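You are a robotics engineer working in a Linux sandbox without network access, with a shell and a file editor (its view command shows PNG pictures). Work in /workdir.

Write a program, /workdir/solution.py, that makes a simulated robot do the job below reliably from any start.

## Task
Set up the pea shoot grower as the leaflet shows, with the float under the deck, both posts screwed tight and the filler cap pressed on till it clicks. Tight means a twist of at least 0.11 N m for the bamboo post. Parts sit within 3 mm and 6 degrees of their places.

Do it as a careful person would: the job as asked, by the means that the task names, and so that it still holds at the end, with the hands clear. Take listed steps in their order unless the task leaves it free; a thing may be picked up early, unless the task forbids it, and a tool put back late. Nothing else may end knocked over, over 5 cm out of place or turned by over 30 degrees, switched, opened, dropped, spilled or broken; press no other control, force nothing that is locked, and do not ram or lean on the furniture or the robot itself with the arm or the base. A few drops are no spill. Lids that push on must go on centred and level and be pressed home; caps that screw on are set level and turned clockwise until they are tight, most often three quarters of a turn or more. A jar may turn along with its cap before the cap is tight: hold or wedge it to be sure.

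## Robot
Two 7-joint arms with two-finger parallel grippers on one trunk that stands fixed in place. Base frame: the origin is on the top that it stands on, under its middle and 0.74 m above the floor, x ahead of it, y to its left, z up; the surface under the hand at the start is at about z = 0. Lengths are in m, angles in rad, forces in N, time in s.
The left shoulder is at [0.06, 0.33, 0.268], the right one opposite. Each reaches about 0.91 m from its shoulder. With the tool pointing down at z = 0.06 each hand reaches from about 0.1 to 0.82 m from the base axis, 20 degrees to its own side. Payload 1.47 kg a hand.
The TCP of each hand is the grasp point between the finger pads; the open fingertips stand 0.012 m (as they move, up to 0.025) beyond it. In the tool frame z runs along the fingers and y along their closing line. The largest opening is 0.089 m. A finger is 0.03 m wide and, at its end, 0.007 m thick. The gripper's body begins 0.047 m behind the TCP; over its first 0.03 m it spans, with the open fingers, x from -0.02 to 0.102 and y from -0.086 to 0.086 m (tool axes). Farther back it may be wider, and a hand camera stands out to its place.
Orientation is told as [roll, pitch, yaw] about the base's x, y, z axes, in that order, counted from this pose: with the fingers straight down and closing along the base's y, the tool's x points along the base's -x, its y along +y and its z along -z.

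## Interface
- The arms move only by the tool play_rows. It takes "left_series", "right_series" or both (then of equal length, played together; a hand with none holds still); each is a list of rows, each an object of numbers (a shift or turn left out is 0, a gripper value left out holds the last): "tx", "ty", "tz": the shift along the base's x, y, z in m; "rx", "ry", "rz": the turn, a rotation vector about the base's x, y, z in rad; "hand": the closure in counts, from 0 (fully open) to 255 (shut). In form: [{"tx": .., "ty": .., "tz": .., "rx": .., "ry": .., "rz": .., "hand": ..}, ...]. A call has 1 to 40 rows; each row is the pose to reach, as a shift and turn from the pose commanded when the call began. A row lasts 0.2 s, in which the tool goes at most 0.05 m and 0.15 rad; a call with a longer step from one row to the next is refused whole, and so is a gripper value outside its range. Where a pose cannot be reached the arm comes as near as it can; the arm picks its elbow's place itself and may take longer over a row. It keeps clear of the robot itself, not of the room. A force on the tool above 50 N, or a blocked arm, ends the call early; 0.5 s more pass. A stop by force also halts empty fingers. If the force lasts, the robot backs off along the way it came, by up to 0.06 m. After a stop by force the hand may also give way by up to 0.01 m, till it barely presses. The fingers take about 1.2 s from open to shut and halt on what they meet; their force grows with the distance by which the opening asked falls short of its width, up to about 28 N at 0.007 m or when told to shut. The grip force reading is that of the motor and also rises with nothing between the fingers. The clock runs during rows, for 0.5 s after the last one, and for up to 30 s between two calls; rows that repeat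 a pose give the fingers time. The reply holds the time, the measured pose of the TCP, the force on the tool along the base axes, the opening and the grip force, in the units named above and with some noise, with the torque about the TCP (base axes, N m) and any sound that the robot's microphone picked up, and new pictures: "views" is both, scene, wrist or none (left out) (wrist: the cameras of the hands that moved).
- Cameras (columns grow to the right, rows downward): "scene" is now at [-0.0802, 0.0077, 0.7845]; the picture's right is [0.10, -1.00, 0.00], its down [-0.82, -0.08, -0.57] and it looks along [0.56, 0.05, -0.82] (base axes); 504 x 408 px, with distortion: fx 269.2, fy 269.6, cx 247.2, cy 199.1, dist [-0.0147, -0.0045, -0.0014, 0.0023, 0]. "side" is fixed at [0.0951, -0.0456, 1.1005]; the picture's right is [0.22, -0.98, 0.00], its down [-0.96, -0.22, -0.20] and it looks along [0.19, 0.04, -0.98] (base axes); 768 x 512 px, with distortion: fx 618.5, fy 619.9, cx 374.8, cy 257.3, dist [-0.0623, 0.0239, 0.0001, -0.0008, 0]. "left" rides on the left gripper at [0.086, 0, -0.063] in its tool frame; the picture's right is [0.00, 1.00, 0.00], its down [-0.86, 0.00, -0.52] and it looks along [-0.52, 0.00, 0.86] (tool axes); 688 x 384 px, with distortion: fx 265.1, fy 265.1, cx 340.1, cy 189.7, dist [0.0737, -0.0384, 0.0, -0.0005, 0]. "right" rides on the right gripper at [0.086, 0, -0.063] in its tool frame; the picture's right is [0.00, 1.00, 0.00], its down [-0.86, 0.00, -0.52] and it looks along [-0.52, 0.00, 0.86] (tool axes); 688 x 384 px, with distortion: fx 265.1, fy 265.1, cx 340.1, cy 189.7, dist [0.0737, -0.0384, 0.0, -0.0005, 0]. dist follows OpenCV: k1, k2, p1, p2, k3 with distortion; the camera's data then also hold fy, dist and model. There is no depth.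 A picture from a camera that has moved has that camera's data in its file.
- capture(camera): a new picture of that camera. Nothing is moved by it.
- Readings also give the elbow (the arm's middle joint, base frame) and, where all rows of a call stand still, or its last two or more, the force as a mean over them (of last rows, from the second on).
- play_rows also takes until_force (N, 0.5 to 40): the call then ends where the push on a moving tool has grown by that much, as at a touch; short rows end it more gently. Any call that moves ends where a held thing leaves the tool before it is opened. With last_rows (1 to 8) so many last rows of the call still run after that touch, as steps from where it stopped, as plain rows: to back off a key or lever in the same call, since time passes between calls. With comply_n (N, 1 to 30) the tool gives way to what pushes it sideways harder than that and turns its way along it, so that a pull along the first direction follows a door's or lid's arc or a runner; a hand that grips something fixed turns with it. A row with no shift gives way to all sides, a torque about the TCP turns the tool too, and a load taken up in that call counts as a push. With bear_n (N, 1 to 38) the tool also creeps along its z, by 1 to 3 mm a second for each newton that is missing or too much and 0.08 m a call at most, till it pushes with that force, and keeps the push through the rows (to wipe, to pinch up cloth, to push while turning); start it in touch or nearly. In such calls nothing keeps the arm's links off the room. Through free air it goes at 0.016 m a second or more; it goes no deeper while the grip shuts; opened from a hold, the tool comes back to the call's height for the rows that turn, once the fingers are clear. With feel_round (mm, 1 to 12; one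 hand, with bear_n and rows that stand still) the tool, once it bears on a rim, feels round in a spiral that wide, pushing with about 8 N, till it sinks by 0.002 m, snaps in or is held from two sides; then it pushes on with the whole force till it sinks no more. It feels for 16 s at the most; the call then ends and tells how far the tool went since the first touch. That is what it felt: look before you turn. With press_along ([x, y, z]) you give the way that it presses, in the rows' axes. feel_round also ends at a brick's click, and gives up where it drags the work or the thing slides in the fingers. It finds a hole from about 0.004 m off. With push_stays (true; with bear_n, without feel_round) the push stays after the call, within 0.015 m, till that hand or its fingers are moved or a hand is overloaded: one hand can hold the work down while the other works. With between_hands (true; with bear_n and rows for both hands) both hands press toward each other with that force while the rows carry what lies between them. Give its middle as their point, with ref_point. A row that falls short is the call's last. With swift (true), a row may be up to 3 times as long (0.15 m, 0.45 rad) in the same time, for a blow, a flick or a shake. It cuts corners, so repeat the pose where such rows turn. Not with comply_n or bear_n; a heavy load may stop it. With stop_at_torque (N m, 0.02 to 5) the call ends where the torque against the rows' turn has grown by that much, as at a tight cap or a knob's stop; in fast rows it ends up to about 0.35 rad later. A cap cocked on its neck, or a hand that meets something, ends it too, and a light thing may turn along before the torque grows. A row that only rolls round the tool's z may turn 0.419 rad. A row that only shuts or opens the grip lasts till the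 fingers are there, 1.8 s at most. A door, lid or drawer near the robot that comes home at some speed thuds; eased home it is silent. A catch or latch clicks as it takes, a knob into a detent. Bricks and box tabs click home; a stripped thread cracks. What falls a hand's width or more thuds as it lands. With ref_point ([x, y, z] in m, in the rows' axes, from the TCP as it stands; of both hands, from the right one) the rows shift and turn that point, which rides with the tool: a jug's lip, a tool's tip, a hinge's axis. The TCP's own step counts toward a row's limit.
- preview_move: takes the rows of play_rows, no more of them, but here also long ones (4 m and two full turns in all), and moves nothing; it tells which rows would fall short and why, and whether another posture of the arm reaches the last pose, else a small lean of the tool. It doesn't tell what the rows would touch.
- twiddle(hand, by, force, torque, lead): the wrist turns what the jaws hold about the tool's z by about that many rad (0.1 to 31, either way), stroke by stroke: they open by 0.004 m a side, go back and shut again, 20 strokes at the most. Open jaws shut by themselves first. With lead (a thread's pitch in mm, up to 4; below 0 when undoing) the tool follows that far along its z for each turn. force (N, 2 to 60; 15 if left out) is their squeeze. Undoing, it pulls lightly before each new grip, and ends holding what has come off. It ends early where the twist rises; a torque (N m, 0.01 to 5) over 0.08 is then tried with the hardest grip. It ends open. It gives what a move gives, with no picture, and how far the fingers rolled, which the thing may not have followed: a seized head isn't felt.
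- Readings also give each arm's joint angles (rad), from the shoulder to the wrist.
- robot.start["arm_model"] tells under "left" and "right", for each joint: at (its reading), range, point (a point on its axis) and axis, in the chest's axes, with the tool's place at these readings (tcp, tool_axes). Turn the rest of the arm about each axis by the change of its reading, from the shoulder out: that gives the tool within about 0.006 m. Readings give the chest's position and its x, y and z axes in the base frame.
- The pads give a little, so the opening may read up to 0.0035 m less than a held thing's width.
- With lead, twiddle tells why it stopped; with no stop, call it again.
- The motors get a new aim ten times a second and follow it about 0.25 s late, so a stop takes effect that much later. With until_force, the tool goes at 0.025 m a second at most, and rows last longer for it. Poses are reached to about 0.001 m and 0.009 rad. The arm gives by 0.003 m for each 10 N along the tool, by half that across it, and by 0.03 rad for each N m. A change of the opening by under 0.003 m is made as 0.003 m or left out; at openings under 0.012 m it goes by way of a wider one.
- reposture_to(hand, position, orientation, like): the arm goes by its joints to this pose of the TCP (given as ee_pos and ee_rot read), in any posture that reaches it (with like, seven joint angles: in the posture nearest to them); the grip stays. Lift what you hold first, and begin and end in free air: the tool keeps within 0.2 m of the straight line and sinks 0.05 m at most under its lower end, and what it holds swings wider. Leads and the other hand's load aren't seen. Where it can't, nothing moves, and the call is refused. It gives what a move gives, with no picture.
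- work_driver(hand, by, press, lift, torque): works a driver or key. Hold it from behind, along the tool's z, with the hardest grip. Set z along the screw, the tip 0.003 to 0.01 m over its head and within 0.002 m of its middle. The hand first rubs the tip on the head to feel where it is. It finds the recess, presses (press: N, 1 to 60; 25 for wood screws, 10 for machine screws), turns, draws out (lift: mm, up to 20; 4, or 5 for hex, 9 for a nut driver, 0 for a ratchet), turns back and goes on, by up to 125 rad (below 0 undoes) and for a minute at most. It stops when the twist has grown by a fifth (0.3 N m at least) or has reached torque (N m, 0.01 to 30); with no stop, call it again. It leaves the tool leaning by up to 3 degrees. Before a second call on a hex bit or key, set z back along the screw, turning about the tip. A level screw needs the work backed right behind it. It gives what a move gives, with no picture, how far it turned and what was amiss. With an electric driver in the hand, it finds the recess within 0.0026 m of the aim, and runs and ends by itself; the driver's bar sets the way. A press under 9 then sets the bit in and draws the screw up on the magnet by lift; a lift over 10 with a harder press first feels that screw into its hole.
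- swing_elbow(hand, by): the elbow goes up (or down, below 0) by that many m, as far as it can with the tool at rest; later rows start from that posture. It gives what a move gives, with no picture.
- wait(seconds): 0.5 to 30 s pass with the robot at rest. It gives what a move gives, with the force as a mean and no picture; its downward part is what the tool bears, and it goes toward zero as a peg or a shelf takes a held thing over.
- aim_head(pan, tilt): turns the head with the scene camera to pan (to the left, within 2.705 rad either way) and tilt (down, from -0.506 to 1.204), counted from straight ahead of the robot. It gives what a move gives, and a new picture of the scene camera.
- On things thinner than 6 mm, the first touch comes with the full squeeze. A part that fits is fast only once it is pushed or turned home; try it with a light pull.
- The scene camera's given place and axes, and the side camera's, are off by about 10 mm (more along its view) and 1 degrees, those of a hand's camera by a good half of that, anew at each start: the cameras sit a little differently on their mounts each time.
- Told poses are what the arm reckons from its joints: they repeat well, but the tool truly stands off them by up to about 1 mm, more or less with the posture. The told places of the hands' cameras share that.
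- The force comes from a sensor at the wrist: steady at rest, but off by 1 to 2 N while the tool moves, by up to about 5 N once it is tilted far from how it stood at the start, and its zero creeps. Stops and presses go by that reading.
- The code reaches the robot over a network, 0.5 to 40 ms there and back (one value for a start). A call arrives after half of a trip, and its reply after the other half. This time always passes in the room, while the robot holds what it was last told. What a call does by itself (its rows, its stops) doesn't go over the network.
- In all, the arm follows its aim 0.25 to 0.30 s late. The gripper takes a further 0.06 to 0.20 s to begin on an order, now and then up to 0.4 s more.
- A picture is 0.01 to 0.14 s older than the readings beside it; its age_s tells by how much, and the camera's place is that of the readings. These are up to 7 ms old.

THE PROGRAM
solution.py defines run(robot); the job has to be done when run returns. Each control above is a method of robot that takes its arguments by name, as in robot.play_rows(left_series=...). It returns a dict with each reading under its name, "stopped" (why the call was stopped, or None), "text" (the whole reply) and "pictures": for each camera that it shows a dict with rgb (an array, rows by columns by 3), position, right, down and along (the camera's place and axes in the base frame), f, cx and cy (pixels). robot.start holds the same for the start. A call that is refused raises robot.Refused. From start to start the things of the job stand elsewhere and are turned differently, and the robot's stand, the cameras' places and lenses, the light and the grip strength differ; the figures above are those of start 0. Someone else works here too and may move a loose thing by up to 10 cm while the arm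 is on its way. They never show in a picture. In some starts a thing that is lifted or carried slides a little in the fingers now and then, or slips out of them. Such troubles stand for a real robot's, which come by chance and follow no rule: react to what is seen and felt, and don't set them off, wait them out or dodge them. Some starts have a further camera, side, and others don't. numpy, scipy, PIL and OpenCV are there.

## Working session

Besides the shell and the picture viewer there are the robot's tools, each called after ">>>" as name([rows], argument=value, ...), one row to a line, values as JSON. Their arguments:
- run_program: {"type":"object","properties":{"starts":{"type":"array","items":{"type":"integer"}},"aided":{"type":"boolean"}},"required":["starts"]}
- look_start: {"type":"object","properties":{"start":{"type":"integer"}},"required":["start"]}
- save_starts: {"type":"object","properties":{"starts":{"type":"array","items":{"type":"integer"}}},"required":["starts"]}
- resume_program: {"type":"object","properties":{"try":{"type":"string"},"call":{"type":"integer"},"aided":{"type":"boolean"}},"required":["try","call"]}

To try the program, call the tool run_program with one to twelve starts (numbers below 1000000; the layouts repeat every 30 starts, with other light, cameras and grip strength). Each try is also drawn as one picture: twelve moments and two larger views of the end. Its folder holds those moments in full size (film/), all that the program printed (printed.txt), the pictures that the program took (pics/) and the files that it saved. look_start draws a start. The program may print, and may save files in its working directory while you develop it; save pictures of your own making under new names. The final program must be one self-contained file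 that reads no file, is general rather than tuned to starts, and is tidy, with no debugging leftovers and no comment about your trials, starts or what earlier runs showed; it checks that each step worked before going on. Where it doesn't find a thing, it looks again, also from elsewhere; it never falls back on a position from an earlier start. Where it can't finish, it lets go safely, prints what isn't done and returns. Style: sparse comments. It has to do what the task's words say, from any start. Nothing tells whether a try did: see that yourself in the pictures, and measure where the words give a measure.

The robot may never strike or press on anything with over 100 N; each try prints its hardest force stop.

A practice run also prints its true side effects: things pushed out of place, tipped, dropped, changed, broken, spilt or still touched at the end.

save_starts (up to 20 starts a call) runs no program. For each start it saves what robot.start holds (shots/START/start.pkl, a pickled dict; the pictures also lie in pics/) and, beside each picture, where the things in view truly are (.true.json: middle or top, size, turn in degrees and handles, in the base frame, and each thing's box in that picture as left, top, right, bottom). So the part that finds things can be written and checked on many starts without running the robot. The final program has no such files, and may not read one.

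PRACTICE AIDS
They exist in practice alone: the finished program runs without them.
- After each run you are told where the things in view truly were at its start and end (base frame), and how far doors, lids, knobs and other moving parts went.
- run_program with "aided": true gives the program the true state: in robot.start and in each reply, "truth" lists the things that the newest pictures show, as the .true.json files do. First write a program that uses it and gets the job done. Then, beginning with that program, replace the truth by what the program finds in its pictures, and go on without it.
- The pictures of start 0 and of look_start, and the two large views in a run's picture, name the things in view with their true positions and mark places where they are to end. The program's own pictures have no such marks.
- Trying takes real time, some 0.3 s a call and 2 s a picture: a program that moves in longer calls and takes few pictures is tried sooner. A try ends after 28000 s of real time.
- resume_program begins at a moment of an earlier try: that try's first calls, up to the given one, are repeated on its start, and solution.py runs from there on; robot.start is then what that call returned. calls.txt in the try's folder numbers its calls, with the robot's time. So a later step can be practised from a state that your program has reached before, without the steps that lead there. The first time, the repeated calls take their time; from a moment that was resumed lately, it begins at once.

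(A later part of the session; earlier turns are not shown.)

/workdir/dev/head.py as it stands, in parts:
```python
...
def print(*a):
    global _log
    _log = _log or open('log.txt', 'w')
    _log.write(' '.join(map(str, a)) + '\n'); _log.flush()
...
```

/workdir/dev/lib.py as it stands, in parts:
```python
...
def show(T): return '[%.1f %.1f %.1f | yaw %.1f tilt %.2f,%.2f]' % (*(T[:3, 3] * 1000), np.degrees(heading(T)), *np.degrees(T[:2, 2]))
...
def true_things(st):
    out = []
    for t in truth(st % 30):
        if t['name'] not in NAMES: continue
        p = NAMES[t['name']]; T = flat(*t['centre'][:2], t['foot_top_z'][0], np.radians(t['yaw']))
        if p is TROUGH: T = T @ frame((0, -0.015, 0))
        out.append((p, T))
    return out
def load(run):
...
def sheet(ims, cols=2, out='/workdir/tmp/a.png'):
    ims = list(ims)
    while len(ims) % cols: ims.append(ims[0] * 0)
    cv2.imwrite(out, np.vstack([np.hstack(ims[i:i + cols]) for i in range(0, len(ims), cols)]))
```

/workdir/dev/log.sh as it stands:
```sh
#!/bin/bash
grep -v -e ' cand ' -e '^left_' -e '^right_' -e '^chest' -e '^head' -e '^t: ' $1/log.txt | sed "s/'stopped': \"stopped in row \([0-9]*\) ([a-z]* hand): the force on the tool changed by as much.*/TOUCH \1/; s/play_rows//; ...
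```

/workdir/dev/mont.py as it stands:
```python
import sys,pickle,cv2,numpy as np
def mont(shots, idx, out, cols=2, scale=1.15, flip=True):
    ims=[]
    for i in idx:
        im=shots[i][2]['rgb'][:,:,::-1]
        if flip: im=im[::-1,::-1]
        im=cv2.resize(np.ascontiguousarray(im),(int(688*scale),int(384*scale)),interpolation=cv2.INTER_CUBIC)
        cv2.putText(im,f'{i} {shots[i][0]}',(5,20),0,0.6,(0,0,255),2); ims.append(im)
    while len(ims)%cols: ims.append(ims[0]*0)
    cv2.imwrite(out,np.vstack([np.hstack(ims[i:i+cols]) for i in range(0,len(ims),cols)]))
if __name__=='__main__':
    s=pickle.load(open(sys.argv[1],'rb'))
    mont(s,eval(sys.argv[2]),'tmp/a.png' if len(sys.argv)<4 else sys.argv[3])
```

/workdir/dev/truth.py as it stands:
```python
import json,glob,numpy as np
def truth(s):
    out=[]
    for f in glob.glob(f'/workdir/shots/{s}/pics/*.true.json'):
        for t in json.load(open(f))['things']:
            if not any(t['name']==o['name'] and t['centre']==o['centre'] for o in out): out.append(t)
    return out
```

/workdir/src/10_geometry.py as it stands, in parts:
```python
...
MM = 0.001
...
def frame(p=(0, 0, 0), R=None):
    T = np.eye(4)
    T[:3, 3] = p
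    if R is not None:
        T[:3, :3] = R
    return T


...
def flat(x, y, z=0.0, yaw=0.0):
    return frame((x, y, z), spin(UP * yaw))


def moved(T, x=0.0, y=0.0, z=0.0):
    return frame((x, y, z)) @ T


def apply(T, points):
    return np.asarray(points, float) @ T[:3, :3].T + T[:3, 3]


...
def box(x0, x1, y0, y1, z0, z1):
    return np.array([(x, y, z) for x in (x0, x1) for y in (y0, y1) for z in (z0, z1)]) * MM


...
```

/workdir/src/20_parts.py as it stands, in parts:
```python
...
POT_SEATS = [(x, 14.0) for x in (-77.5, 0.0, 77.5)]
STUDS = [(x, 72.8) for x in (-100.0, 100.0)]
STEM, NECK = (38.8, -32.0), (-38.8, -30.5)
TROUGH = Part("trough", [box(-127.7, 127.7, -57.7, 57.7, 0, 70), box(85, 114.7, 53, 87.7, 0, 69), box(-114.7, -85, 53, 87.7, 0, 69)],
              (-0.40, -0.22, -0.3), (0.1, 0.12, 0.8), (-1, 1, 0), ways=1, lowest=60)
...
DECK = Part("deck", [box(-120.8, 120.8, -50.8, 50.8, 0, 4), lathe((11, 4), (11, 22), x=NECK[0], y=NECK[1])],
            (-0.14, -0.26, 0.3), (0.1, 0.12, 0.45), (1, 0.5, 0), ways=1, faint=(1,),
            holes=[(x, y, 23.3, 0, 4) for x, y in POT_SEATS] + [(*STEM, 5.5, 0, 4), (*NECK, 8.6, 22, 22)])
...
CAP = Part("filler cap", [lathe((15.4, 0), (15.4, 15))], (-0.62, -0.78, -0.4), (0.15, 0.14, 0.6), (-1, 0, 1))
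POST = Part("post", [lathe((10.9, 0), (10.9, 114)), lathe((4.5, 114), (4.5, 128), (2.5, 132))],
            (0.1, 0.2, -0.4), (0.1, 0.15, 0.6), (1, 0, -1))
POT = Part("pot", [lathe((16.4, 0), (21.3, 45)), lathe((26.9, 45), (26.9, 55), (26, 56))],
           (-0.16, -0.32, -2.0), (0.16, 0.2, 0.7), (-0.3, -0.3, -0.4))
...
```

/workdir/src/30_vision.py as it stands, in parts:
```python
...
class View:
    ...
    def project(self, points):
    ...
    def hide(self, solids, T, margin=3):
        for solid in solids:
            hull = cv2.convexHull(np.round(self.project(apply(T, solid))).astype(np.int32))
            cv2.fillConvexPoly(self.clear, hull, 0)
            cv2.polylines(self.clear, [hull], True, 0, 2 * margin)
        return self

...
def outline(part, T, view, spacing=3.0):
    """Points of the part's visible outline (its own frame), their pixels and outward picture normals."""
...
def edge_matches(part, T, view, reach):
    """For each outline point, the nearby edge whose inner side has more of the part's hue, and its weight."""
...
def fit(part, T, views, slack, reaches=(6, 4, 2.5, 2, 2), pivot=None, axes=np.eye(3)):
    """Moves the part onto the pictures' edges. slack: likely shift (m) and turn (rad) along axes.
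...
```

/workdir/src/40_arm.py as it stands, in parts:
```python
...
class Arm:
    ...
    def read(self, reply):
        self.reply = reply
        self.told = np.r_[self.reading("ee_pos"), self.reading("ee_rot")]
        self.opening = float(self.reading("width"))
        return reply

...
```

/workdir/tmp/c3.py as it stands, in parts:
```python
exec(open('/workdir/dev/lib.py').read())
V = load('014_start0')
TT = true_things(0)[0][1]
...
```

```bash
cd /workdir && cat > tmp/c4.py <<'E'
exec(open('/workdir/dev/lib.py').read())
from scipy.spatial import cKDTree
T0 = flat(0.3158, 0.0195, 0, np.radians(-84.8))
def occl(T, names):
    D = moved(T, z=0.064); o = []
    if 'c' in names: o.append((CAP, D @ frame(np.array((*NECK, 12.5)) * MM)))
    for k, c in enumerate('12'):
        if c in names: o.append((POST, T @ frame(np.array((*STUDS[k], 72)) * MM)))
    for k, c in enumerate('pq'):
        if c in names: o.append((POT, D @ frame(np.array((*POT_SEATS[k], -39)) * MM)))
    return o
sets = []
A, B, C = load('011_start0'), load('012_start0'), load('014_start0')
sets.append([(A[i], n) for i, n in ((10, ''), (20, ''), (22, ''), (23, ''), (24, ''), (28, 'd'), (30, 'dc'), (31, 'dc'), (32, 'dc'))])
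sets.append([(B[i], n) for i, n in ((0, 'dc'), (2, 'dc1'), (6, 'dc1'), (8, 'dc12'))])
sets.append([(C[i], n) for i, n in ((0, 'dc12'), (3, 'dc12p'), (6, 'dc12pq'), (9, 'dc12pq'), (12, 'dc12pq'), (5, 'dc12pq'), (2, 'dc12p'))])
for S in sets:
    for v, n in S:
        for p, T in occl(T0, n): v.hide(p.solids, T, 5)
def rounded(x0, x1, y0, y1, z1, r):
    return np.vstack([box(x0 + r * (1 - np.cos(a)), x1 - r * (1 - np.cos(a)), y0 + r * (1 - np.cos(a)), y1 - r * (1 - np.cos(a)), 0, z1 - r * (1 - np.sin(a))) for a in (0, .785, 1.57)])
class M: pass
def trough(p):
    m = M(); a, b, z, r, l0, l1, ly, lz = p
    m.solids = [rounded(-a, a, -b, b, z, r), rounded(l0, l1, 53, ly, lz, r), rounded(-l1, -l0, 53, ly, lz, r)]
    m.holes, m.faint, m.lowest, m.hue = (), (), 60, TROUGH.hue
    return m
def deck(p):
    m = M(); z, r, sx, y, t, nx, ny, nr, nz = p
    m.solids = DECK.solids; m.faint = (0, 1); m.lowest = -1; m.hue = DECK.hue
    m.holes = [(x * sx, y, r, z, z + t) for x in (-1, 0, 1)] + [(nx, ny, nr, nz, nz)]
    return m
def solve(make, p0, pick, prior):
    x = np.r_[p0, np.zeros(3 * len(sets))]; n = len(p0)
    pose = lambda x, k: T0 @ flat(*x[n + 3 * k:n + 3 * k + 2] * MM, 0, x[n + 3 * k + 2] * 0.01)
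    for reach in (5, 3, 2.5, 2):
        ms = [(k, v) + edge_matches(make(x[:n]), pose(x, k), v, reach) for k, S in enumerate(sets) for v, nm in S if pick(nm)]
        def res(x):
            m = make(x[:n]); out = []
            for k, v, P, at, nn, w in ms:
                if not len(P): continue
                _, px, n2 = outline(m, pose(x, k), v, 1.0)
                j = cKDTree(np.c_[px, 8 * n2]).query(np.c_[at, 8 * nn])[1]
                out.append(((px[j] - at) * n2[j]).sum(1) * np.sqrt(w))
            return np.r_[np.concatenate(out), (x[:n] - p0) * prior]
        def jac(x):
            e = res(x); return np.array([(res(x + 0.1 * d) - res(x - 0.1 * d)) / 0.2 for d in np.eye(len(x))]).T
        r = least_squares(res, x, jac, loss='cauchy', f_scale=0.7, max_nfev=4); x = r.x
        print(reach, x[:n], 'med', np.median(np.abs(r.fun)), [show(pose(x, k)) for k in range(len(sets))])
    return x
solve(trough, np.array([127.7, 57.7, 70, 2, 85, 114.7, 87.7, 69]), lambda n: True, 0.3)
solve(deck, np.array([64, 23.3, 77.5, 14, 4, -38.8, -30.5, 8.6, 86]), lambda n: 'd' in n, np.array([.3, .3, .3, 30, .3, .3, .3, .3, .3]))
E
time python3 tmp/c4.py
```

```text
5 [129.3   58.16  71.15   0.91  84.97 114.96  87.63  69.27] med 1.1896983847850238 ['[315.1 19.6 0.0 | yaw -84.7 tilt 0.00,0.00]', '[315.7 19.7 0.0 | yaw -84.8 tilt 0.00,0.00]', '[316.0 20.3 0.0 | yaw -84.8 tilt 0.00,0.00]']
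3 [129.3   58.16  71.15   0.91  84.97 114.96  87.63  69.27] med 0.8919409438919874 ['[315.1 19.6 0.0 | yaw -84.7 tilt 0.00,0.00]', '[315.7 19.7 0.0 | yaw -84.8 tilt 0.00,0.00]', '[316.0 20.3 0.0 | yaw -84.8 tilt 0.00,0.00]']
2.5 [129.3   58.16  71.15   0.91  84.97 114.96  87.63  69.27] med 0.6909545385370031 ['[315.1 19.6 0.0 | yaw -84.7 tilt 0.00,0.00]', '[315.7 19.7 0.0 | yaw -84.8 tilt 0.00,0.00]', '[316.0 20.3 0.0 | yaw -84.8 tilt 0.00,0.00]']
2 [129.13  57.39  71.23   1.03  84.85 115.2   87.24  69.37] med 0.3358961008107712 ['[315.8 19.8 0.0 | yaw -84.6 tilt 0.00,0.00]', '[315.5 19.7 0.0 | yaw -84.8 tilt 0.00,0.00]', '[316.1 19.9 0.0 | yaw -84.7 tilt 0.00,0.00]']
5 [ 65.01  23.5   77.32  13.28   4.66 -38.76 -32.09   8.63  86.29] med 0.6051157547345544 ['[316.6 19.8 0.0 | yaw -84.7 tilt 0.00,0.00]', '[316.8 19.6 0.0 | yaw -84.7 tilt 0.00,0.00]', '[318.3 19.3 0.0 | yaw -84.8 tilt 0.00,0.00]']
3 [ 65.01  23.5   77.32  13.28   4.66 -38.76 -32.09   8.63  86.29] med 0.6017769277000579 ['[316.6 19.8 0.0 | yaw -84.7 tilt 0.00,0.00]', '[316.8 19.6 0.0 | yaw -84.7 tilt 0.00,0.00]', '[318.3 19.3 0.0 | yaw -84.8 tilt 0.00,0.00]']
2.5 [ 65.01  23.5   77.32  13.28   4.66 -38.76 -32.09   8.63  86.29] med 0.5885715335524174 ['[316.6 19.8 0.0 | yaw -84.7 tilt 0.00,0.00]', '[316.8 19.6 0.0 | yaw -84.7 tilt 0.00,0.00]', '[318.3 19.3 0.0 | yaw -84.8 tilt 0.00,0.00]']
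2 [ 65.01  23.5   77.32  13.28   4.66 -38.76 -32.09   8.63  86.29] med 0.5524511635216302 ['[316.6 19.8 0.0 | yaw -84.7 tilt 0.00,0.00]', '[316.8 19.6 0.0 | yaw -84.7 tilt 0.00,0.00]', '[318.3 19.3 0.0 | yaw -84.8 tilt 0.00,0.00]']
real	0m9.790s
user	0m10.508s
sys	0m0.323s
```

```bash
cd /workdir && cat > tmp/c5.py <<'E'
exec(open('/workdir/dev/lib.py').read())
A, C = load('011_start0'), load('014_start0')
T0 = flat(0.3158, 0.0195, 0, np.radians(-84.8))
def crop(v, p, half=45, s=5):
    c = v.project(apply(T0, np.array(p) * MM)); x0, y0 = np.round(c - half).astype(int)
    Mx = np.array([[s, 0, -x0 * s + (s - 1) / 2], [0, s, -y0 * s + (s - 1) / 2]], float)
    im = cv2.warpAffine(np.ascontiguousarray(v.rgb[:, :, ::-1]), Mx, (2 * half * s,) * 2, flags=cv2.INTER_CUBIC)
    for part, T in ((TROUGH, T0),):
        P, px, n = outline(part, T, v, 5)
        for q in px @ Mx[:, :2].T + Mx[:, 2]: cv2.circle(im, tuple(np.round(q).astype(int)), 2, (0, 0, 255), -1)
    return im[::-1, ::-1]
sheet([crop(C[0], (120, 55, 70), 40), crop(C[0], (-120, 55, 70), 40), crop(C[5], (120, 55, 70), 40), crop(C[5], (-120, -50, 70), 40),
       crop(A[20], (120, 55, 70), 40), crop(A[20], (-120, 55, 70), 40), crop(C[8], (-120, -50, 70), 40), crop(C[8], (-120, 55, 70), 40)], 4)
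E
python3 tmp/c5.py
```

```text
(no output)
```

View /workdir/tmp/a.png

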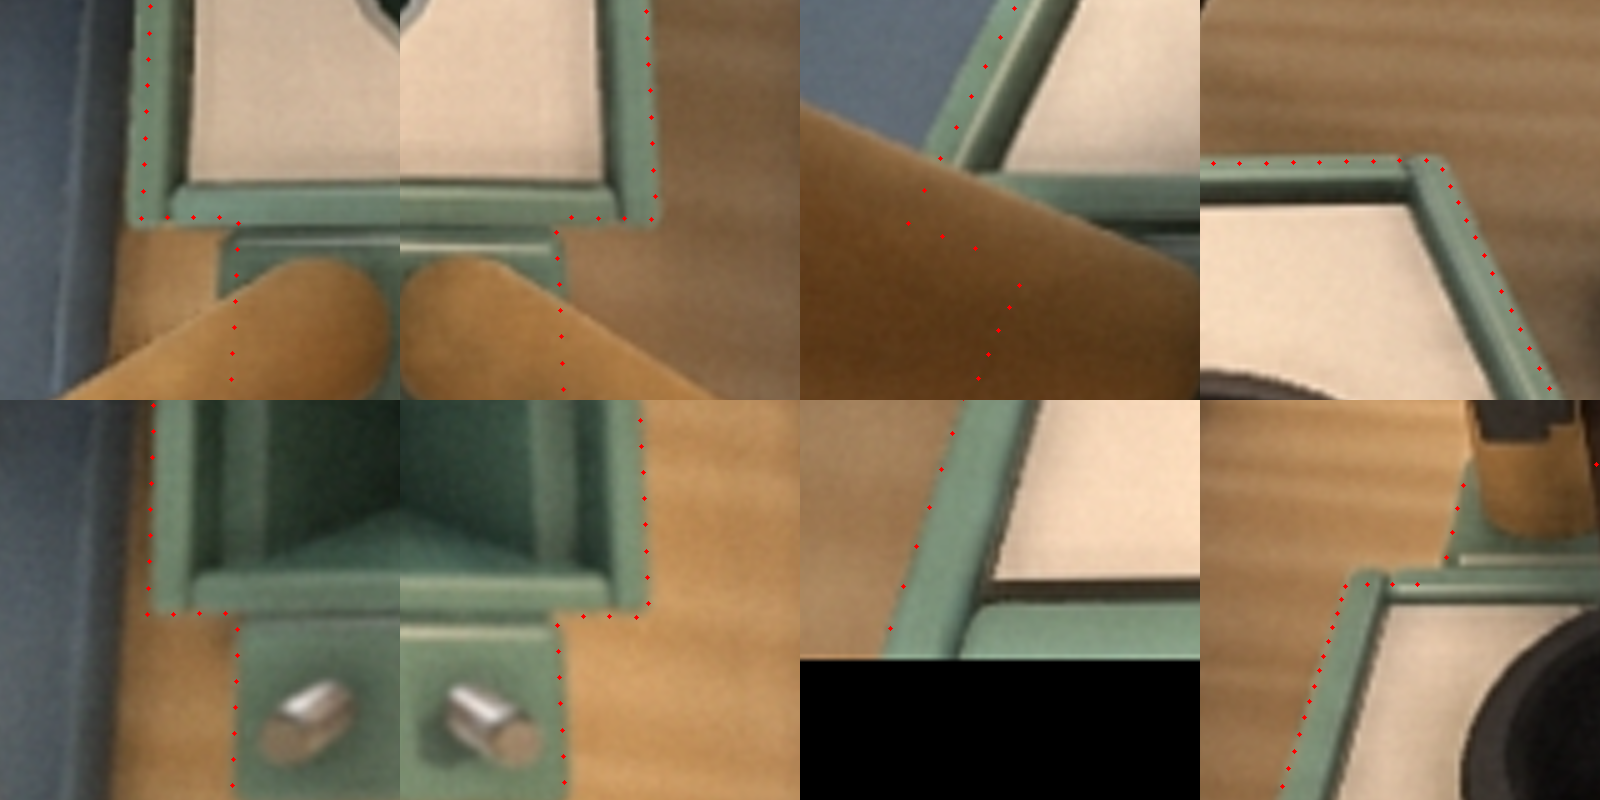

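```bash
cd /workdir && cat > tmp/c6.py <<'E'
exec(open('/workdir/dev/lib.py').read())
T0 = flat(0.3158, 0.0195, 0, np.radians(-84.8))
for r, idx in (('011_start0', (0, 10, 20, 22, 24, 26, 28, 30, 32)), ('012_start0', (0, 2, 6, 8, 12)), ('014_start0', (0, 2, 3, 5, 6, 8, 9, 11, 12, 14, 15, 17, 18, 20, 21, 22))):
    V = load(r)
    for i in idx:
        v = V[i]
        T, s = fit(TROUGH, T0, [v], [.002, .002, .002, 0, 0, .01], (6, 4, 2.5, 2, 2))
        print(r[:3], i, v.side, 'eye', (v.eye * 1000).round(), show(T)[:-16], round(s, 2))
for st in (1, 19, 27):
    V = load('010_start%d' % st); T0 = true_things(st)[0][1]
    for i in (0, 10):
        v = V[i]
        T, s = fit(TROUGH, T0, [v], [.002, .002, .002, 0, 0, .01], (6, 4, 2.5, 2, 2))
        print(st, i, v.side, 'eye', (v.eye * 1000).round(), show(T)[:-16], round(s, 2), show(T0)[:-16])
E
python3 tmp/c6.py
```

```text
011 0 right eye [290. -22. 368.] [316.3 19.3 1.8 | yaw -84.7 0.99
011 10 left eye [279.  21. 380.] [315.2 19.3 0.4 | yaw -84.8 0.99
011 20 left eye [322.  21. 279.] [315.5 19.6 0.2 | yaw -84.7 0.93
011 22 left eye [ 297. -128.  176.] [315.3 20.0 0.2 | yaw -84.8 0.79
011 24 left eye [321.  23. 279.] [315.5 19.6 0.2 | yaw -84.7 0.92
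011 26 left eye [365. 137. 172.] [315.0 19.3 0.2 | yaw -84.8 0.28
011 28 left eye [321.  20. 279.] [315.6 19.8 0.1 | yaw -84.8 0.93
011 30 left eye [365. -12. 175.] [315.6 19.9 0.6 | yaw -84.8 0.55
011 32 left eye [320.  25. 265.] [315.9 19.7 0.1 | yaw -84.7 0.82
012 0 left eye [323.  22. 278.] [315.9 19.8 -0.1 | yaw -84.7 0.9
012 2 left eye [462.  58. 268.] [315.2 19.2 0.5 | yaw -84.9 0.8
012 6 left eye [322.  20. 279.] [315.7 19.7 0.0 | yaw -84.9 0.86
012 8 left eye [ 453. -151.  280.] [315.4 20.0 0.2 | yaw -84.9 0.55
012 12 left eye [322.  21. 279.] [316.5 19.2 0.1 | yaw -85.0 0.82
014 0 right eye [313.  21. 266.] [316.6 18.5 1.9 | yaw -84.7 0.79
014 2 right eye [232.  64. 184.] [317.3 19.3 1.6 | yaw -84.6 0.63
014 3 right eye [235.  63. 183.] [317.5 19.4 1.9 | yaw -84.6 0.8
014 5 right eye [413.  29. 207.] [316.3 18.9 1.7 | yaw -84.8 0.45
014 6 right eye [409.  29. 205.] [316.6 19.0 1.7 | yaw -84.9 0.58
014 8 right eye [225.  87. 194.] [316.7 18.7 2.4 | yaw -84.7 0.76
014 9 right eye [226.  85. 194.] [316.5 18.9 2.2 | yaw -84.7 0.73
014 11 right eye [417.  51. 206.] [313.5 20.7 -0.9 | yaw -84.8 0.52
014 12 right eye [415.  53. 206.] [313.6 20.6 -0.9 | yaw -84.8 0.64
014 14 right eye [243.  87. 265.] [317.2 18.6 1.8 | yaw -84.7 0.68
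014 15 right eye [245.  88. 271.] [317.1 18.5 1.7 | yaw -84.7 0.67
014 17 right eye [397.  66. 265.] [316.0 18.5 0.6 | yaw -84.7 0.58
014 18 right eye [395.  66. 271.] [316.1 18.4 0.4 | yaw -84.7 0.66
014 20 left eye [401. -90. 307.] [316.0 19.1 0.4 | yaw -84.8 0.69
014 21 left eye [399. -89. 335.] [316.1 19.0 0.6 | yaw -84.9 0.65
014 22 left eye [322.  22. 279.] [316.4 19.3 0.1 | yaw -84.8 0.78
1 0 left eye [287.  14. 369.] [344.3 33.0 0.3 | yaw 24.7 0.94 [344.3 34.4 0.0 | yaw 25.0
1 10 right eye [282. -22. 373.] [344.6 33.0 0.8 | yaw 24.7 0.97 [344.3 34.4 0.0 | yaw 25.0
19 0 left eye [280.  18. 382.] [305.6 157.1 -0.9 | yaw -2.6 0.98 [306.2 157.0 0.0 | yaw -3.0
19 10 right eye [290. -22. 362.] [307.1 158.3 1.2 | yaw -2.6 0.86 [306.2 157.0 0.0 | yaw -3.0
27 0 left eye [285.  23. 361.] [326.8 102.0 -0.0 | yaw 12.7 0.83 [328.4 101.4 0.0 | yaw 13.0
27 10 right eye [288. -15. 375.] [327.3 102.4 -0.0 | yaw 12.8 0.94 [328.4 101.4 0.0 | yaw 13.0
```

```bash
cd /workdir && cat > tmp/c7.py <<'E'
exec(open('/workdir/dev/lib.py').read())
def crop(v, p, half=20, s=5, tag=''):
    c = v.project(apply(v.tool, np.array(p) * MM)); x0, y0 = c - half
    Mx = np.array([[s, 0, -x0 * s], [0, s, -y0 * s]], float)
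    im = cv2.warpAffine(np.ascontiguousarray(v.rgb[:, :, ::-1]), Mx, (2 * half * s,) * 2, flags=cv2.INTER_CUBIC)
    im = np.clip(im * 1.6, 0, 255).astype(np.uint8)
    cv2.drawMarker(im, (half * s, half * s), (0, 0, 255), cv2.MARKER_CROSS, 30, 1)
    im = np.ascontiguousarray(im[::-1, ::-1]); cv2.putText(im, tag, (3, 15), 0, 0.5, (0, 255, 255), 1)
    return im
rows = [[], [], [], []]
for r, z in (('011_start0', (1.8, .3)), ('010_start1', (.3, .8)), ('010_start19', (-.9, 1.2)), ('010_start27', (0, 0))):
    V = load(r)
    for i, zz in zip((3, 13), z):
        v = V[i]
        for k, p in enumerate(((15, 44.4, 12), (15, -44.4, 12), (-15, 44.4, 12), (-15, -44.4, 12))): rows[k].append(crop(v, p, tag='%s %s %.1f' % (r[9:], v.side, zz)))
sheet(sum(rows, []), 8)
E
python3 tmp/c7.py
```

```text
(no output)
```

View /workdir/tmp/a.png

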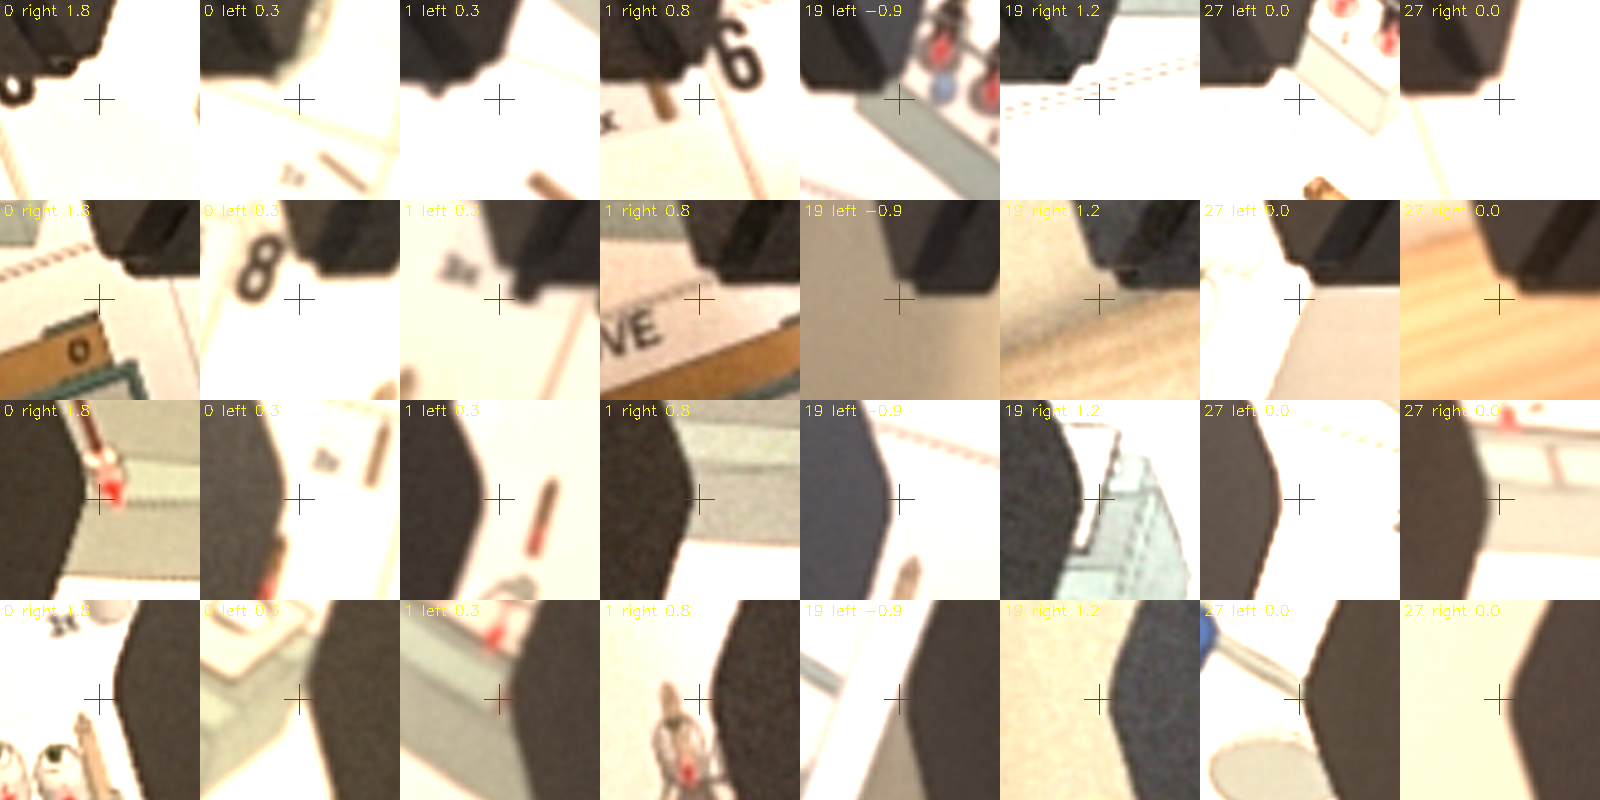

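```bash
cd /workdir && python3 dev/mont.py runs/014_start0/shots.pkl "[14,17,15,20]" tmp/a.png; dev/log.sh runs/014_start0 | cut -c1-200 | sed -n '131,175p'
```

```text
  deck [1.1 1.0 64.0 | yaw -0.0 tilt 0.00,0.00] share 0.84
#169 t478  {R: 1} -> [0.3309, 0.0186, 0.2034] [-0.002, 0.004, -2.527] F [-0.2, 0.1, -0.2] M [-0.02, -0.03, 0.01] w 0.0176 28.4  
#170 t485  {R: 33, 'until_force': 3.5} -> [0.3307, 0.0194, 0.1597] [-0.002, 0.004, -2.527] F [-0.5, 0.2, 0.8] M [-0.07, -0.08, 0.01] w 0.0176 27.4  {TOUCH 33
  lowered to [-0.7 0.5 1.0 | yaw 105.0 tilt 0.28,-0.06]
#171 t486  {R: 2} -> [0.3295, 0.0191, 0.1597] [-0.002, 0.004, -2.527] F [-0.3, 0.27, 0.37] M [-0.04, -0.07, 0.0] w 0.0259 0.1  
#172 t488  {R: 4} -> [0.3301, 0.0186, 0.21] [-0.002, 0.004, -2.527] F [-0.45, 0.03, 0.52] M [-0.03, -0.07, 0.0] w 0.0259 0.0  
  view 18 right bias [ 1.   0.4  0.1 -2.2 -0.7 -0.9]
  check [0.3 -1.0 0.3 | yaw 0.0 tilt 0.10,-0.40] 0.9393939393939394
== rail
#173 t492  {R: 17} -> [0.3585, -0.4005, 0.3293] [-0.005, -0.004, -0.602] F [-0.6, 0.3, 0.4] M [-0.04, -0.1, 0.0] w 0.0259 0.1  
  plan 0.07 [340.2 385.9 37.9 | yaw -84.1 tilt 0.00,0.00] [390.2 5.8 211.9 | yaw 95.5 tilt 0.00,0.00]
  preview left hand would fall short: row 7, 8, 9, 10 (row 7: joint 2, 7 at its end (1 is at the shoulder); short by 0.007 m and 1.536 rad; another posture of the arm reaches the last pose)
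  plan 0.07 [344.3 346.1 37.9 | yaw 95.9 tilt 0.00,0.00] [390.2 5.8 211.9 | yaw 95.5 tilt 0.00,0.00]
#176 t494  {L: 11} -> [0.3443, 0.3451, 0.0695] [0.009, -0.002, 1.672] F [0.35, 0.62, -0.47] M [-0.09, 0.05, -0.01] w 0.0424 0.0  
  view 19 left bias [ 1.2  0.5 -0.4 -1.3 -0.9  0.3]
  close look [342.3 366.6 12.5 | yaw 96.0 tilt -0.01,0.97] share 0.99
#177 t496  {L: 1} -> [0.343, 0.3461, 0.0578] [-0.002, 0.016, 1.672] F [-0.1, 0.9, -0.1] M [-0.13, 0.0, -0.01] w 0.0424 0.0  
#178 t498  {L: 5, 'until_force': 4} -> [0.3424, 0.3474, 0.0395] [0.0, 0.016, 1.672] F [0.4, 0.4, -0.3] M [-0.07, 0.07, -0.01] w 0.0424 0.1  
#179 t499  {L: 2} -> [0.3424, 0.3475, 0.0395] [-0.002, 0.016, 1.672] F [0.51, 0.44, -0.02] M [-0.04, 0.07, -0.01] w 0.024 27.8  
#180 t504  {L: 24} -> [0.3891, 0.0054, 0.2398] [0.002, -0.001, 1.665] F [0.22, 0.8, -0.53] M [-0.11, 0.03, 0.0] w 0.024 27.8  
  view 20 left bias [ 1.2  0.5 -0.4  0.1 -0.9  0.6]
  in hand [0.4 0.2 -0.3 | yaw -0.2 tilt -0.34,0.01] share 0.76
  trough [315.8 19.1 0.0 | yaw -84.8 tilt 0.00,0.00] share 0.88 moved [-0.0151  0.3031]
  deck [0.5 0.7 64.0 | yaw -0.1 tilt 0.00,0.00] share 0.88
#181 t505  {L: 1} -> [0.3889, 0.0065, 0.2399] [-0.007, 0.007, 1.665] F [0.4, 0.5, -0.5] M [-0.07, 0.06, 0.0] w 0.024 28.0  
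#182 t510  {L: 21, 'until_force': 3.5} -> [0.3892, 0.006, 0.2162] [-0.007, 0.007, 1.665] F [-0.7, 1.4, 0.7] M [-0.11, -0.02, -0.03] w 0.024 28.0  {TOUCH 19
  lowered to [-0.0 0.3 3.2 | yaw -179.8 tilt -0.03,-0.22]
#183 t511  {L: 2} -> [0.3892, 0.006, 0.2161] [-0.007, 0.007, 1.665] F [-0.32, 0.64, 0.33] M [-0.06, -0.03, 0.0] w 0.032 0.0  
#184 t512  {L: 4} -> [0.3887, 0.0052, 0.2667] [-0.007, 0.007, 1.665] F [0.15, 0.53, -0.02] M [-0.04, 0.02, -0.01] w 0.032 0.0  
  view 21 left bias [ 1.1  0.9 -0.5 -2.3 -0.9 -0.4]
  check [0.2 -0.3 0.4 | yaw -0.1 tilt 0.24,0.02] 0.7713323229515165
#185 t516  {L: 18} -> [0.2704, 0.0151, 0.1731] [0.002, 0.502, -3.047] F [0.74, -0.13, 0.12] M [0.01, 0.11, 0.0] w 0.0888 0.0  
  view 22 left bias [ 0.9  1.  -0.3 -0.7 -1.7 -0.2]
  trough [316.4 19.3 0.0 | yaw -84.8 tilt 0.00,0.00] share 0.91 moved [0.5944 0.1757]
  deck [0.1 0.8 64.0 | yaw -0.0 tilt 0.00,0.00] share 0.89
real 341 cpu 4
```

View /workdir/tmp/a.png

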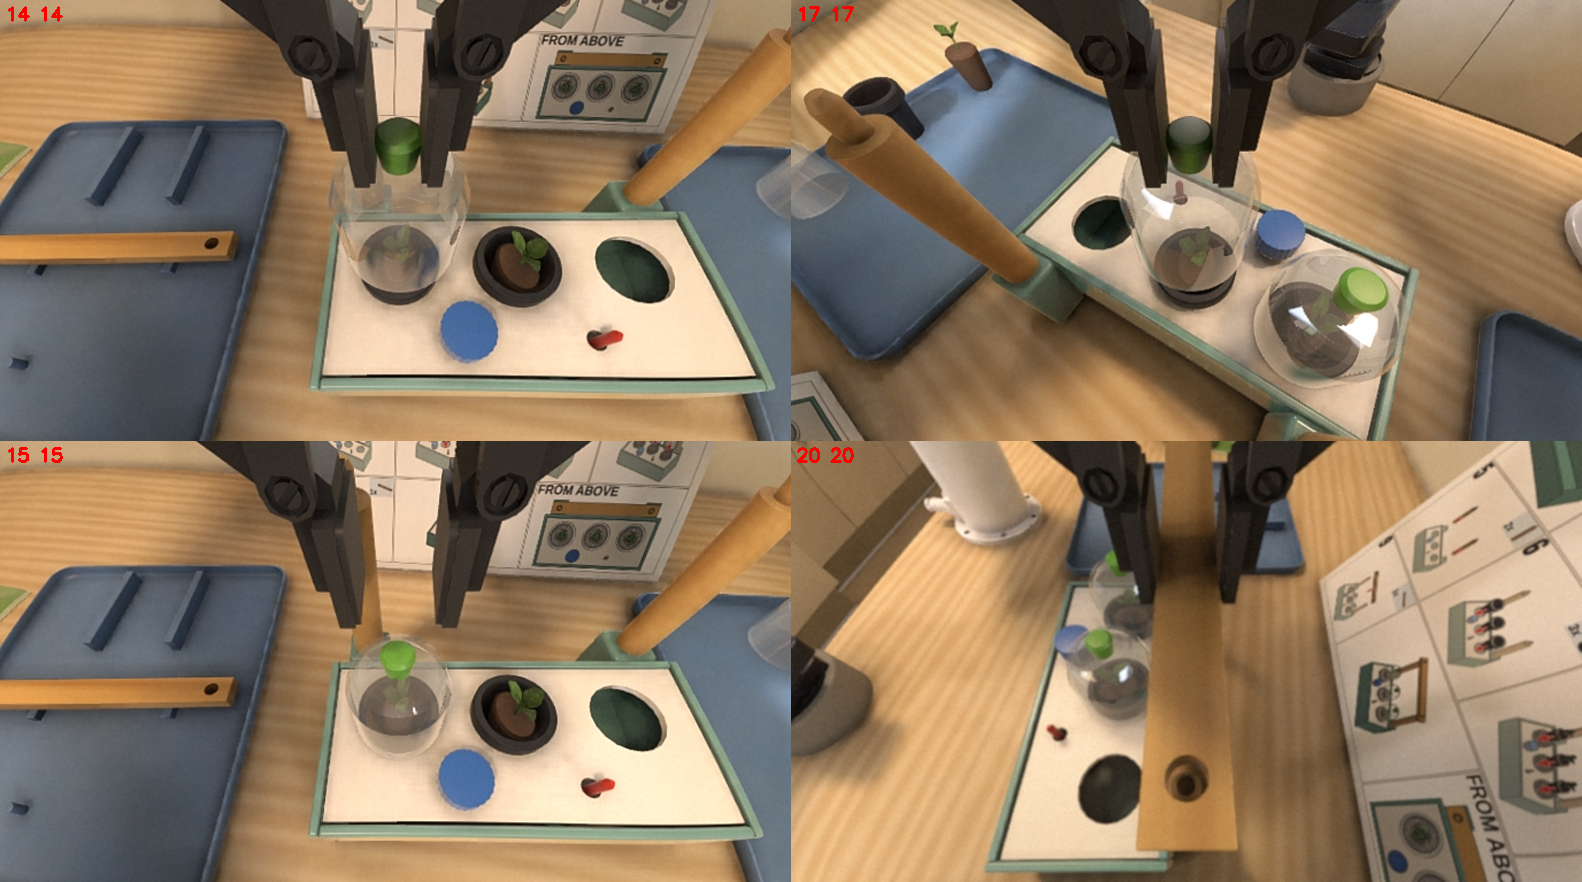

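```bash
cd /workdir && grep -v -e ' cand ' -e '^left_' -e '^right_' -e '^chest' -e '^head' -e '^t: ' runs/012_start0/log.txt | grep -A3 -B2 twiddle | cut -c1-420; echo; grep -v -e ' cand ' -e '^left_' -e '^right_' -e '^chest' -e '^head' -e '^t: ' runs/013_start0/log.txt | cut -c1-420 | head -8; echo; dev/log.sh runs/011_start0 | sed -n '/== float/,$p' | grep -v -e '^  view' | cut -c1-200 | grep -e 'close look' -e 'in hand' -e lowered -e bear -e heard -e '27\.\| 28\.' | head -30;  dev/log.sh runs/012_start0 | grep -e 'close look' -e 'in hand' -e lowered
```

```text
#76 t174 play_rows {'left_series': 13} -> [0.3766, 0.1246, 0.1823] [0.003, 0.003, 2.45] F [0.7, 0.3, 0.1] M [-0.05, 0.1, -0.01] w 0.0344 0.0 j [ 1.2 -0.3 -0.6  2.4 -0.2  1.   0. ] 
#77 t175 play_rows {'left_series': 1} -> [0.3773, 0.1253, 0.1855] [-0.003, -0.002, 2.449] F [0.9, 0.4, 0.1] M [-0.05, 0.13, -0.02] w 0.0344 0.0 j [ 1.2 -0.3 -0.6  2.4 -0.2  1.   0. ] 
#78 t217 twiddle {'hand': 'left', 'by': 12, 'force': 30, 'torque': 0.16, 'lead': 1.25} -> [0.3779, 0.1246, 0.1841] [0.006, 0.007, -0.134] F [0.78, 0.21, -0.01] M [-0.03, 0.12, -0.01] w 0.0323 0.0 j [ 1.3 -0.3 -0.7  2.4 -0.3  1.  -2.5] {'fingers rolled': 12.008, 'strokes': 5}
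fingers rolled: 12.008
strokes: 5
#79 t218 play_rows {'left_series': 3, 'views': 'wrist'} -> [0.3779, 0.1246, 0.1841] [0.006, 0.007, -0.134] F [0.86, 0.37, 0.04] M [-0.03, 0.14, -0.02] w 0.0323 0.1 j [ 1.3 -0.3 -0.7  2.4 -0.3  1.  -2.5] 
--
#97 t262 play_rows {'left_series': 13} -> [0.3951, -0.0751, 0.1826] [-0.002, 0.0, 2.191] F [1.0, -0.1, 0.4] M [-0.01, 0.14, 0.0] w 0.0336 0.1 j [ 0.8  0.2  0.1  1.9 -0.   1.  -0.1] 
#98 t262 play_rows {'left_series': 1} -> [0.3956, -0.0738, 0.1839] [-0.002, 0.0, 2.18] F [0.7, 0.8, 0.1] M [-0.12, 0.1, 0.0] w 0.0336 0.0 j [ 0.8  0.2  0.1  1.9 -0.   1.  -0.1] 
#99 t304 twiddle {'hand': 'left', 'by': 12, 'force': 30, 'torque': 0.16, 'lead': 1.25} -> [0.3959, -0.0744, 0.1816] [-0.005, 0.007, -0.408] F [0.47, 0.37, -0.03] M [-0.05, 0.05, -0.01] w 0.0323 0.1 j [ 0.4  0.3  0.6  1.9 -0.2  1.  -2.6] {'fingers rolled': 12.008, 'strokes': 5}
fingers rolled: 12.008
strokes: 5
#100 t305 play_rows {'left_series': 3, 'views': 'wrist'} -> [0.3959, -0.0744, 0.1816] [-0.005, 0.007, -0.408] F [0.44, 0.31, 0.0] M [-0.01, 0.05, -0.01] w 0.0323 0.0 j [ 0.4  0.3  0.6  1.9 -0.2  1.  -2.6] 

#101 t340 twiddle {'hand': 'left', 'by': 20, 'force': 30, 'torque': 0.16, 'lead': 1.25} -> [0.396, -0.0742, 0.1854] [0.005, 0.011, 1.555] F [0.2, 0.89, -0.49] M [-0.12, 0.05, -0.01] w 0.0323 0.0 j [ 0.5  0.2  0.4  1.9 -0.1  1.  -0.6] {'stopped': 'the twist at the wrist rose to the torque asked for', 'fingers rolled': 5.149, 'strokes': 4}
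fingers rolled: 5.149
strokes: 4
stopped: the twist at the wrist rose to the torque
#102 t341 play_rows {'left_series': 3, 'views': 'wrist'} -> [0.396, -0.0742, 0.1854] [0.005, 0.011, 1.555] F [0.26, 0.69, -0.5] M [-0.1, 0.07, -0.01] w 0.0323 0.1 j [ 0.5  0.2  0.4  1.9 -0.1  1.  -0.6] 
  view 0 left bias [ 1.2  0.6 -0.5 -1.3 -0.3  0.1]
#103 t342 play_rows {'left_series': 2} -> [0.396, -0.0742, 0.1854] [0.005, 0.011, 1.555] F [0.2, 0.68, -0.49] M [-0.12, 0.04, -0.01] w 0.0221 28.2 j [ 0.5  0.2  0.4  1.9 -0.1  1.  -0.6] 
#104 t343 play_rows {'left_series': 4} -> [0.396, -0.0742, 0.1854] [0.005, 0.011, 1.555] F [0.16, 0.63, -0.45] M [-0.08, 0.03, 0.0] w 0.0221 27.3 j [ 0.5  0.2  0.4  1.9 -0.1  1.  -0.6] 

  close look [251.4 322.1 3.8 | yaw 0.0 tilt 0.00,0.00] share 0.97
#28 t73  {L: 2} -> [0.2527, 0.3198, 0.0883] [-0.002, -0.15, 2.353] F [0.94, -0.04, -0.36] M [0.01, 0.13, 0.01] w 0.0061 27.1  
#29 t78  {L: 21} -> [0.2853, -0.0246, 0.1232] [0.0, -0.148, 1.663] F [1.22, 0.17, -0.79] M [-0.04, 0.17, 0.02] w 0.0061 27.6  
  in hand [-0.5 0.4 0.0 | yaw 0.0 tilt 0.38,-0.28] share 0.77
  lowered to [0.8 0.7 3.6 | yaw 45.3 tilt -0.21,0.11]
  close look [447.2 376.8 21.0 | yaw -84.1 tilt 0.48,0.17] share 0.88
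#39 t99  {L: 2} -> [0.4157, 0.415, 0.0562] [-0.014, -0.302, -2.376] F [0.27, 0.3, -0.16] M [-0.07, 0.0, -0.04] w 0.0237 27.9  
#40 t103  {L: 21} -> [0.2834, 0.058, 0.1358] [0.002, -0.297, -2.384] F [0.47, 0.27, -1.49] M [0.01, 0.12, -0.02] w 0.0237 27.7  
  in hand [0.7 0.5 -0.5 | yaw -0.1 tilt -0.10,-0.13] share 0.75
#41 t104  {L: 1} -> [0.2835, 0.058, 0.1354] [-0.014, -0.298, -2.381] F [0.1, 0.2, -1.5] M [-0.01, 0.05, 0.0] w 0.0237 28.3  
#42 t110  {L: 29, 'until_force': 3.5} -> [0.284, 0.0578, 0.1003] [-0.012, -0.299, -2.381] F [-0.1, 0.5, -0.1] M [-0.01, 0.05, 0.0] w 0.0237 27.7  {TOUCH 26
  lowered to [0.2 1.0 4.8 | yaw 0.2 tilt -0.11,0.19]
#43 t111  {L: 3} -> [0.284, 0.0578, 0.1003] [-0.012, -0.299, -2.381] F [0.15, 0.19, -0.22] M [-0.06, 0.04, 0.02] w 0.0237 27.5  
  close look [257.6 262.2 3.5 | yaw 0.0 tilt 0.00,0.00] share 0.92
#50 t122  {L: 2} -> [0.2586, 0.2609, 0.0333] [0.002, -0.149, 2.882] F [0.9, -0.1, -0.36] M [0.0, 0.13, -0.01] w 0.0307 27.8  
#51 t126  {L: 16} -> [0.2817, 0.0539, 0.123] [-0.002, -0.152, 2.45] F [1.22, 0.27, -0.77] M [-0.05, 0.21, 0.01] w 0.0307 28.3  
  in hand [-0.2 0.0 0.1 | yaw 0.0 tilt -0.54,0.15] share 0.83
#52 t127  {L: 1} -> [0.2827, 0.0548, 0.1234] [0.0, -0.162, 2.451] F [0.7, 0.2, -0.4] M [-0.03, 0.08, 0.0] w 0.0307 28.1  
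#53 t129  {L: 18, 'until_force': 3.5} -> [0.2829, 0.0545, 0.1141] [-0.002, -0.164, 2.451] F [0.4, 0.2, 0.2] M [-0.03, 0.04, 0.0] w 0.0307 28.0  {TOUCH 9
  lowered to [0.5 0.5 14.2 | yaw 60.3 tilt 0.24,0.06]
#54 t131  {L: 6, 'bear_n': 15} -> [0.2832, 0.0539, 0.1041] [-0.002, -0.164, 2.452] F [-2.4, 3.19, 11.05] M [0.12, 0.17, 0.04] w 0.0307 28.1  {'heard': 'snap'}
#55 t133  {L: 6, 'bear_n': 25} -> [0.2845, 0.0529, 0.1001] [0.0, -0.161, 2.452] F [-3.77, 5.56, 21.76] M [0.13, 0.25, 0.03] w 0.0304 28.1  
#56 t134  {L: 6, 'bear_n': 35} -> [0.2854, 0.0521, 0.0952] [0.0, -0.157, 2.452] F [-5.3, 7.97, 31.51] M [0.16, 0.22, 0.03] w 0.0304 27.5  
#57 t135  {L: 3} -> [0.2854, 0.0521, 0.0952] [0.0, -0.157, 2.452] F [-6.21, 9.1, 34.73] M [0.13, 0.22, 0.04] w 0.0304 28.3  
  close look [244.5 386.1 3.7 | yaw 0.0 tilt 0.00,0.00] share 0.95
  in hand [0.2 0.3 0.1 | yaw -0.0 tilt -0.09,-0.19] share 0.86
  lowered to [-0.2 0.8 5.8 | yaw 29.9 tilt -0.03,-0.34]
  close look [237.7 450.2 4.0 | yaw 0.0 tilt 0.00,0.00] share 0.97
  in hand [0.9 -0.4 0.3 | yaw -0.0 tilt -0.55,0.02] share 0.82
  lowered to [-0.4 -0.2 5.3 | yaw 0.0 tilt -0.04,-0.37]
```

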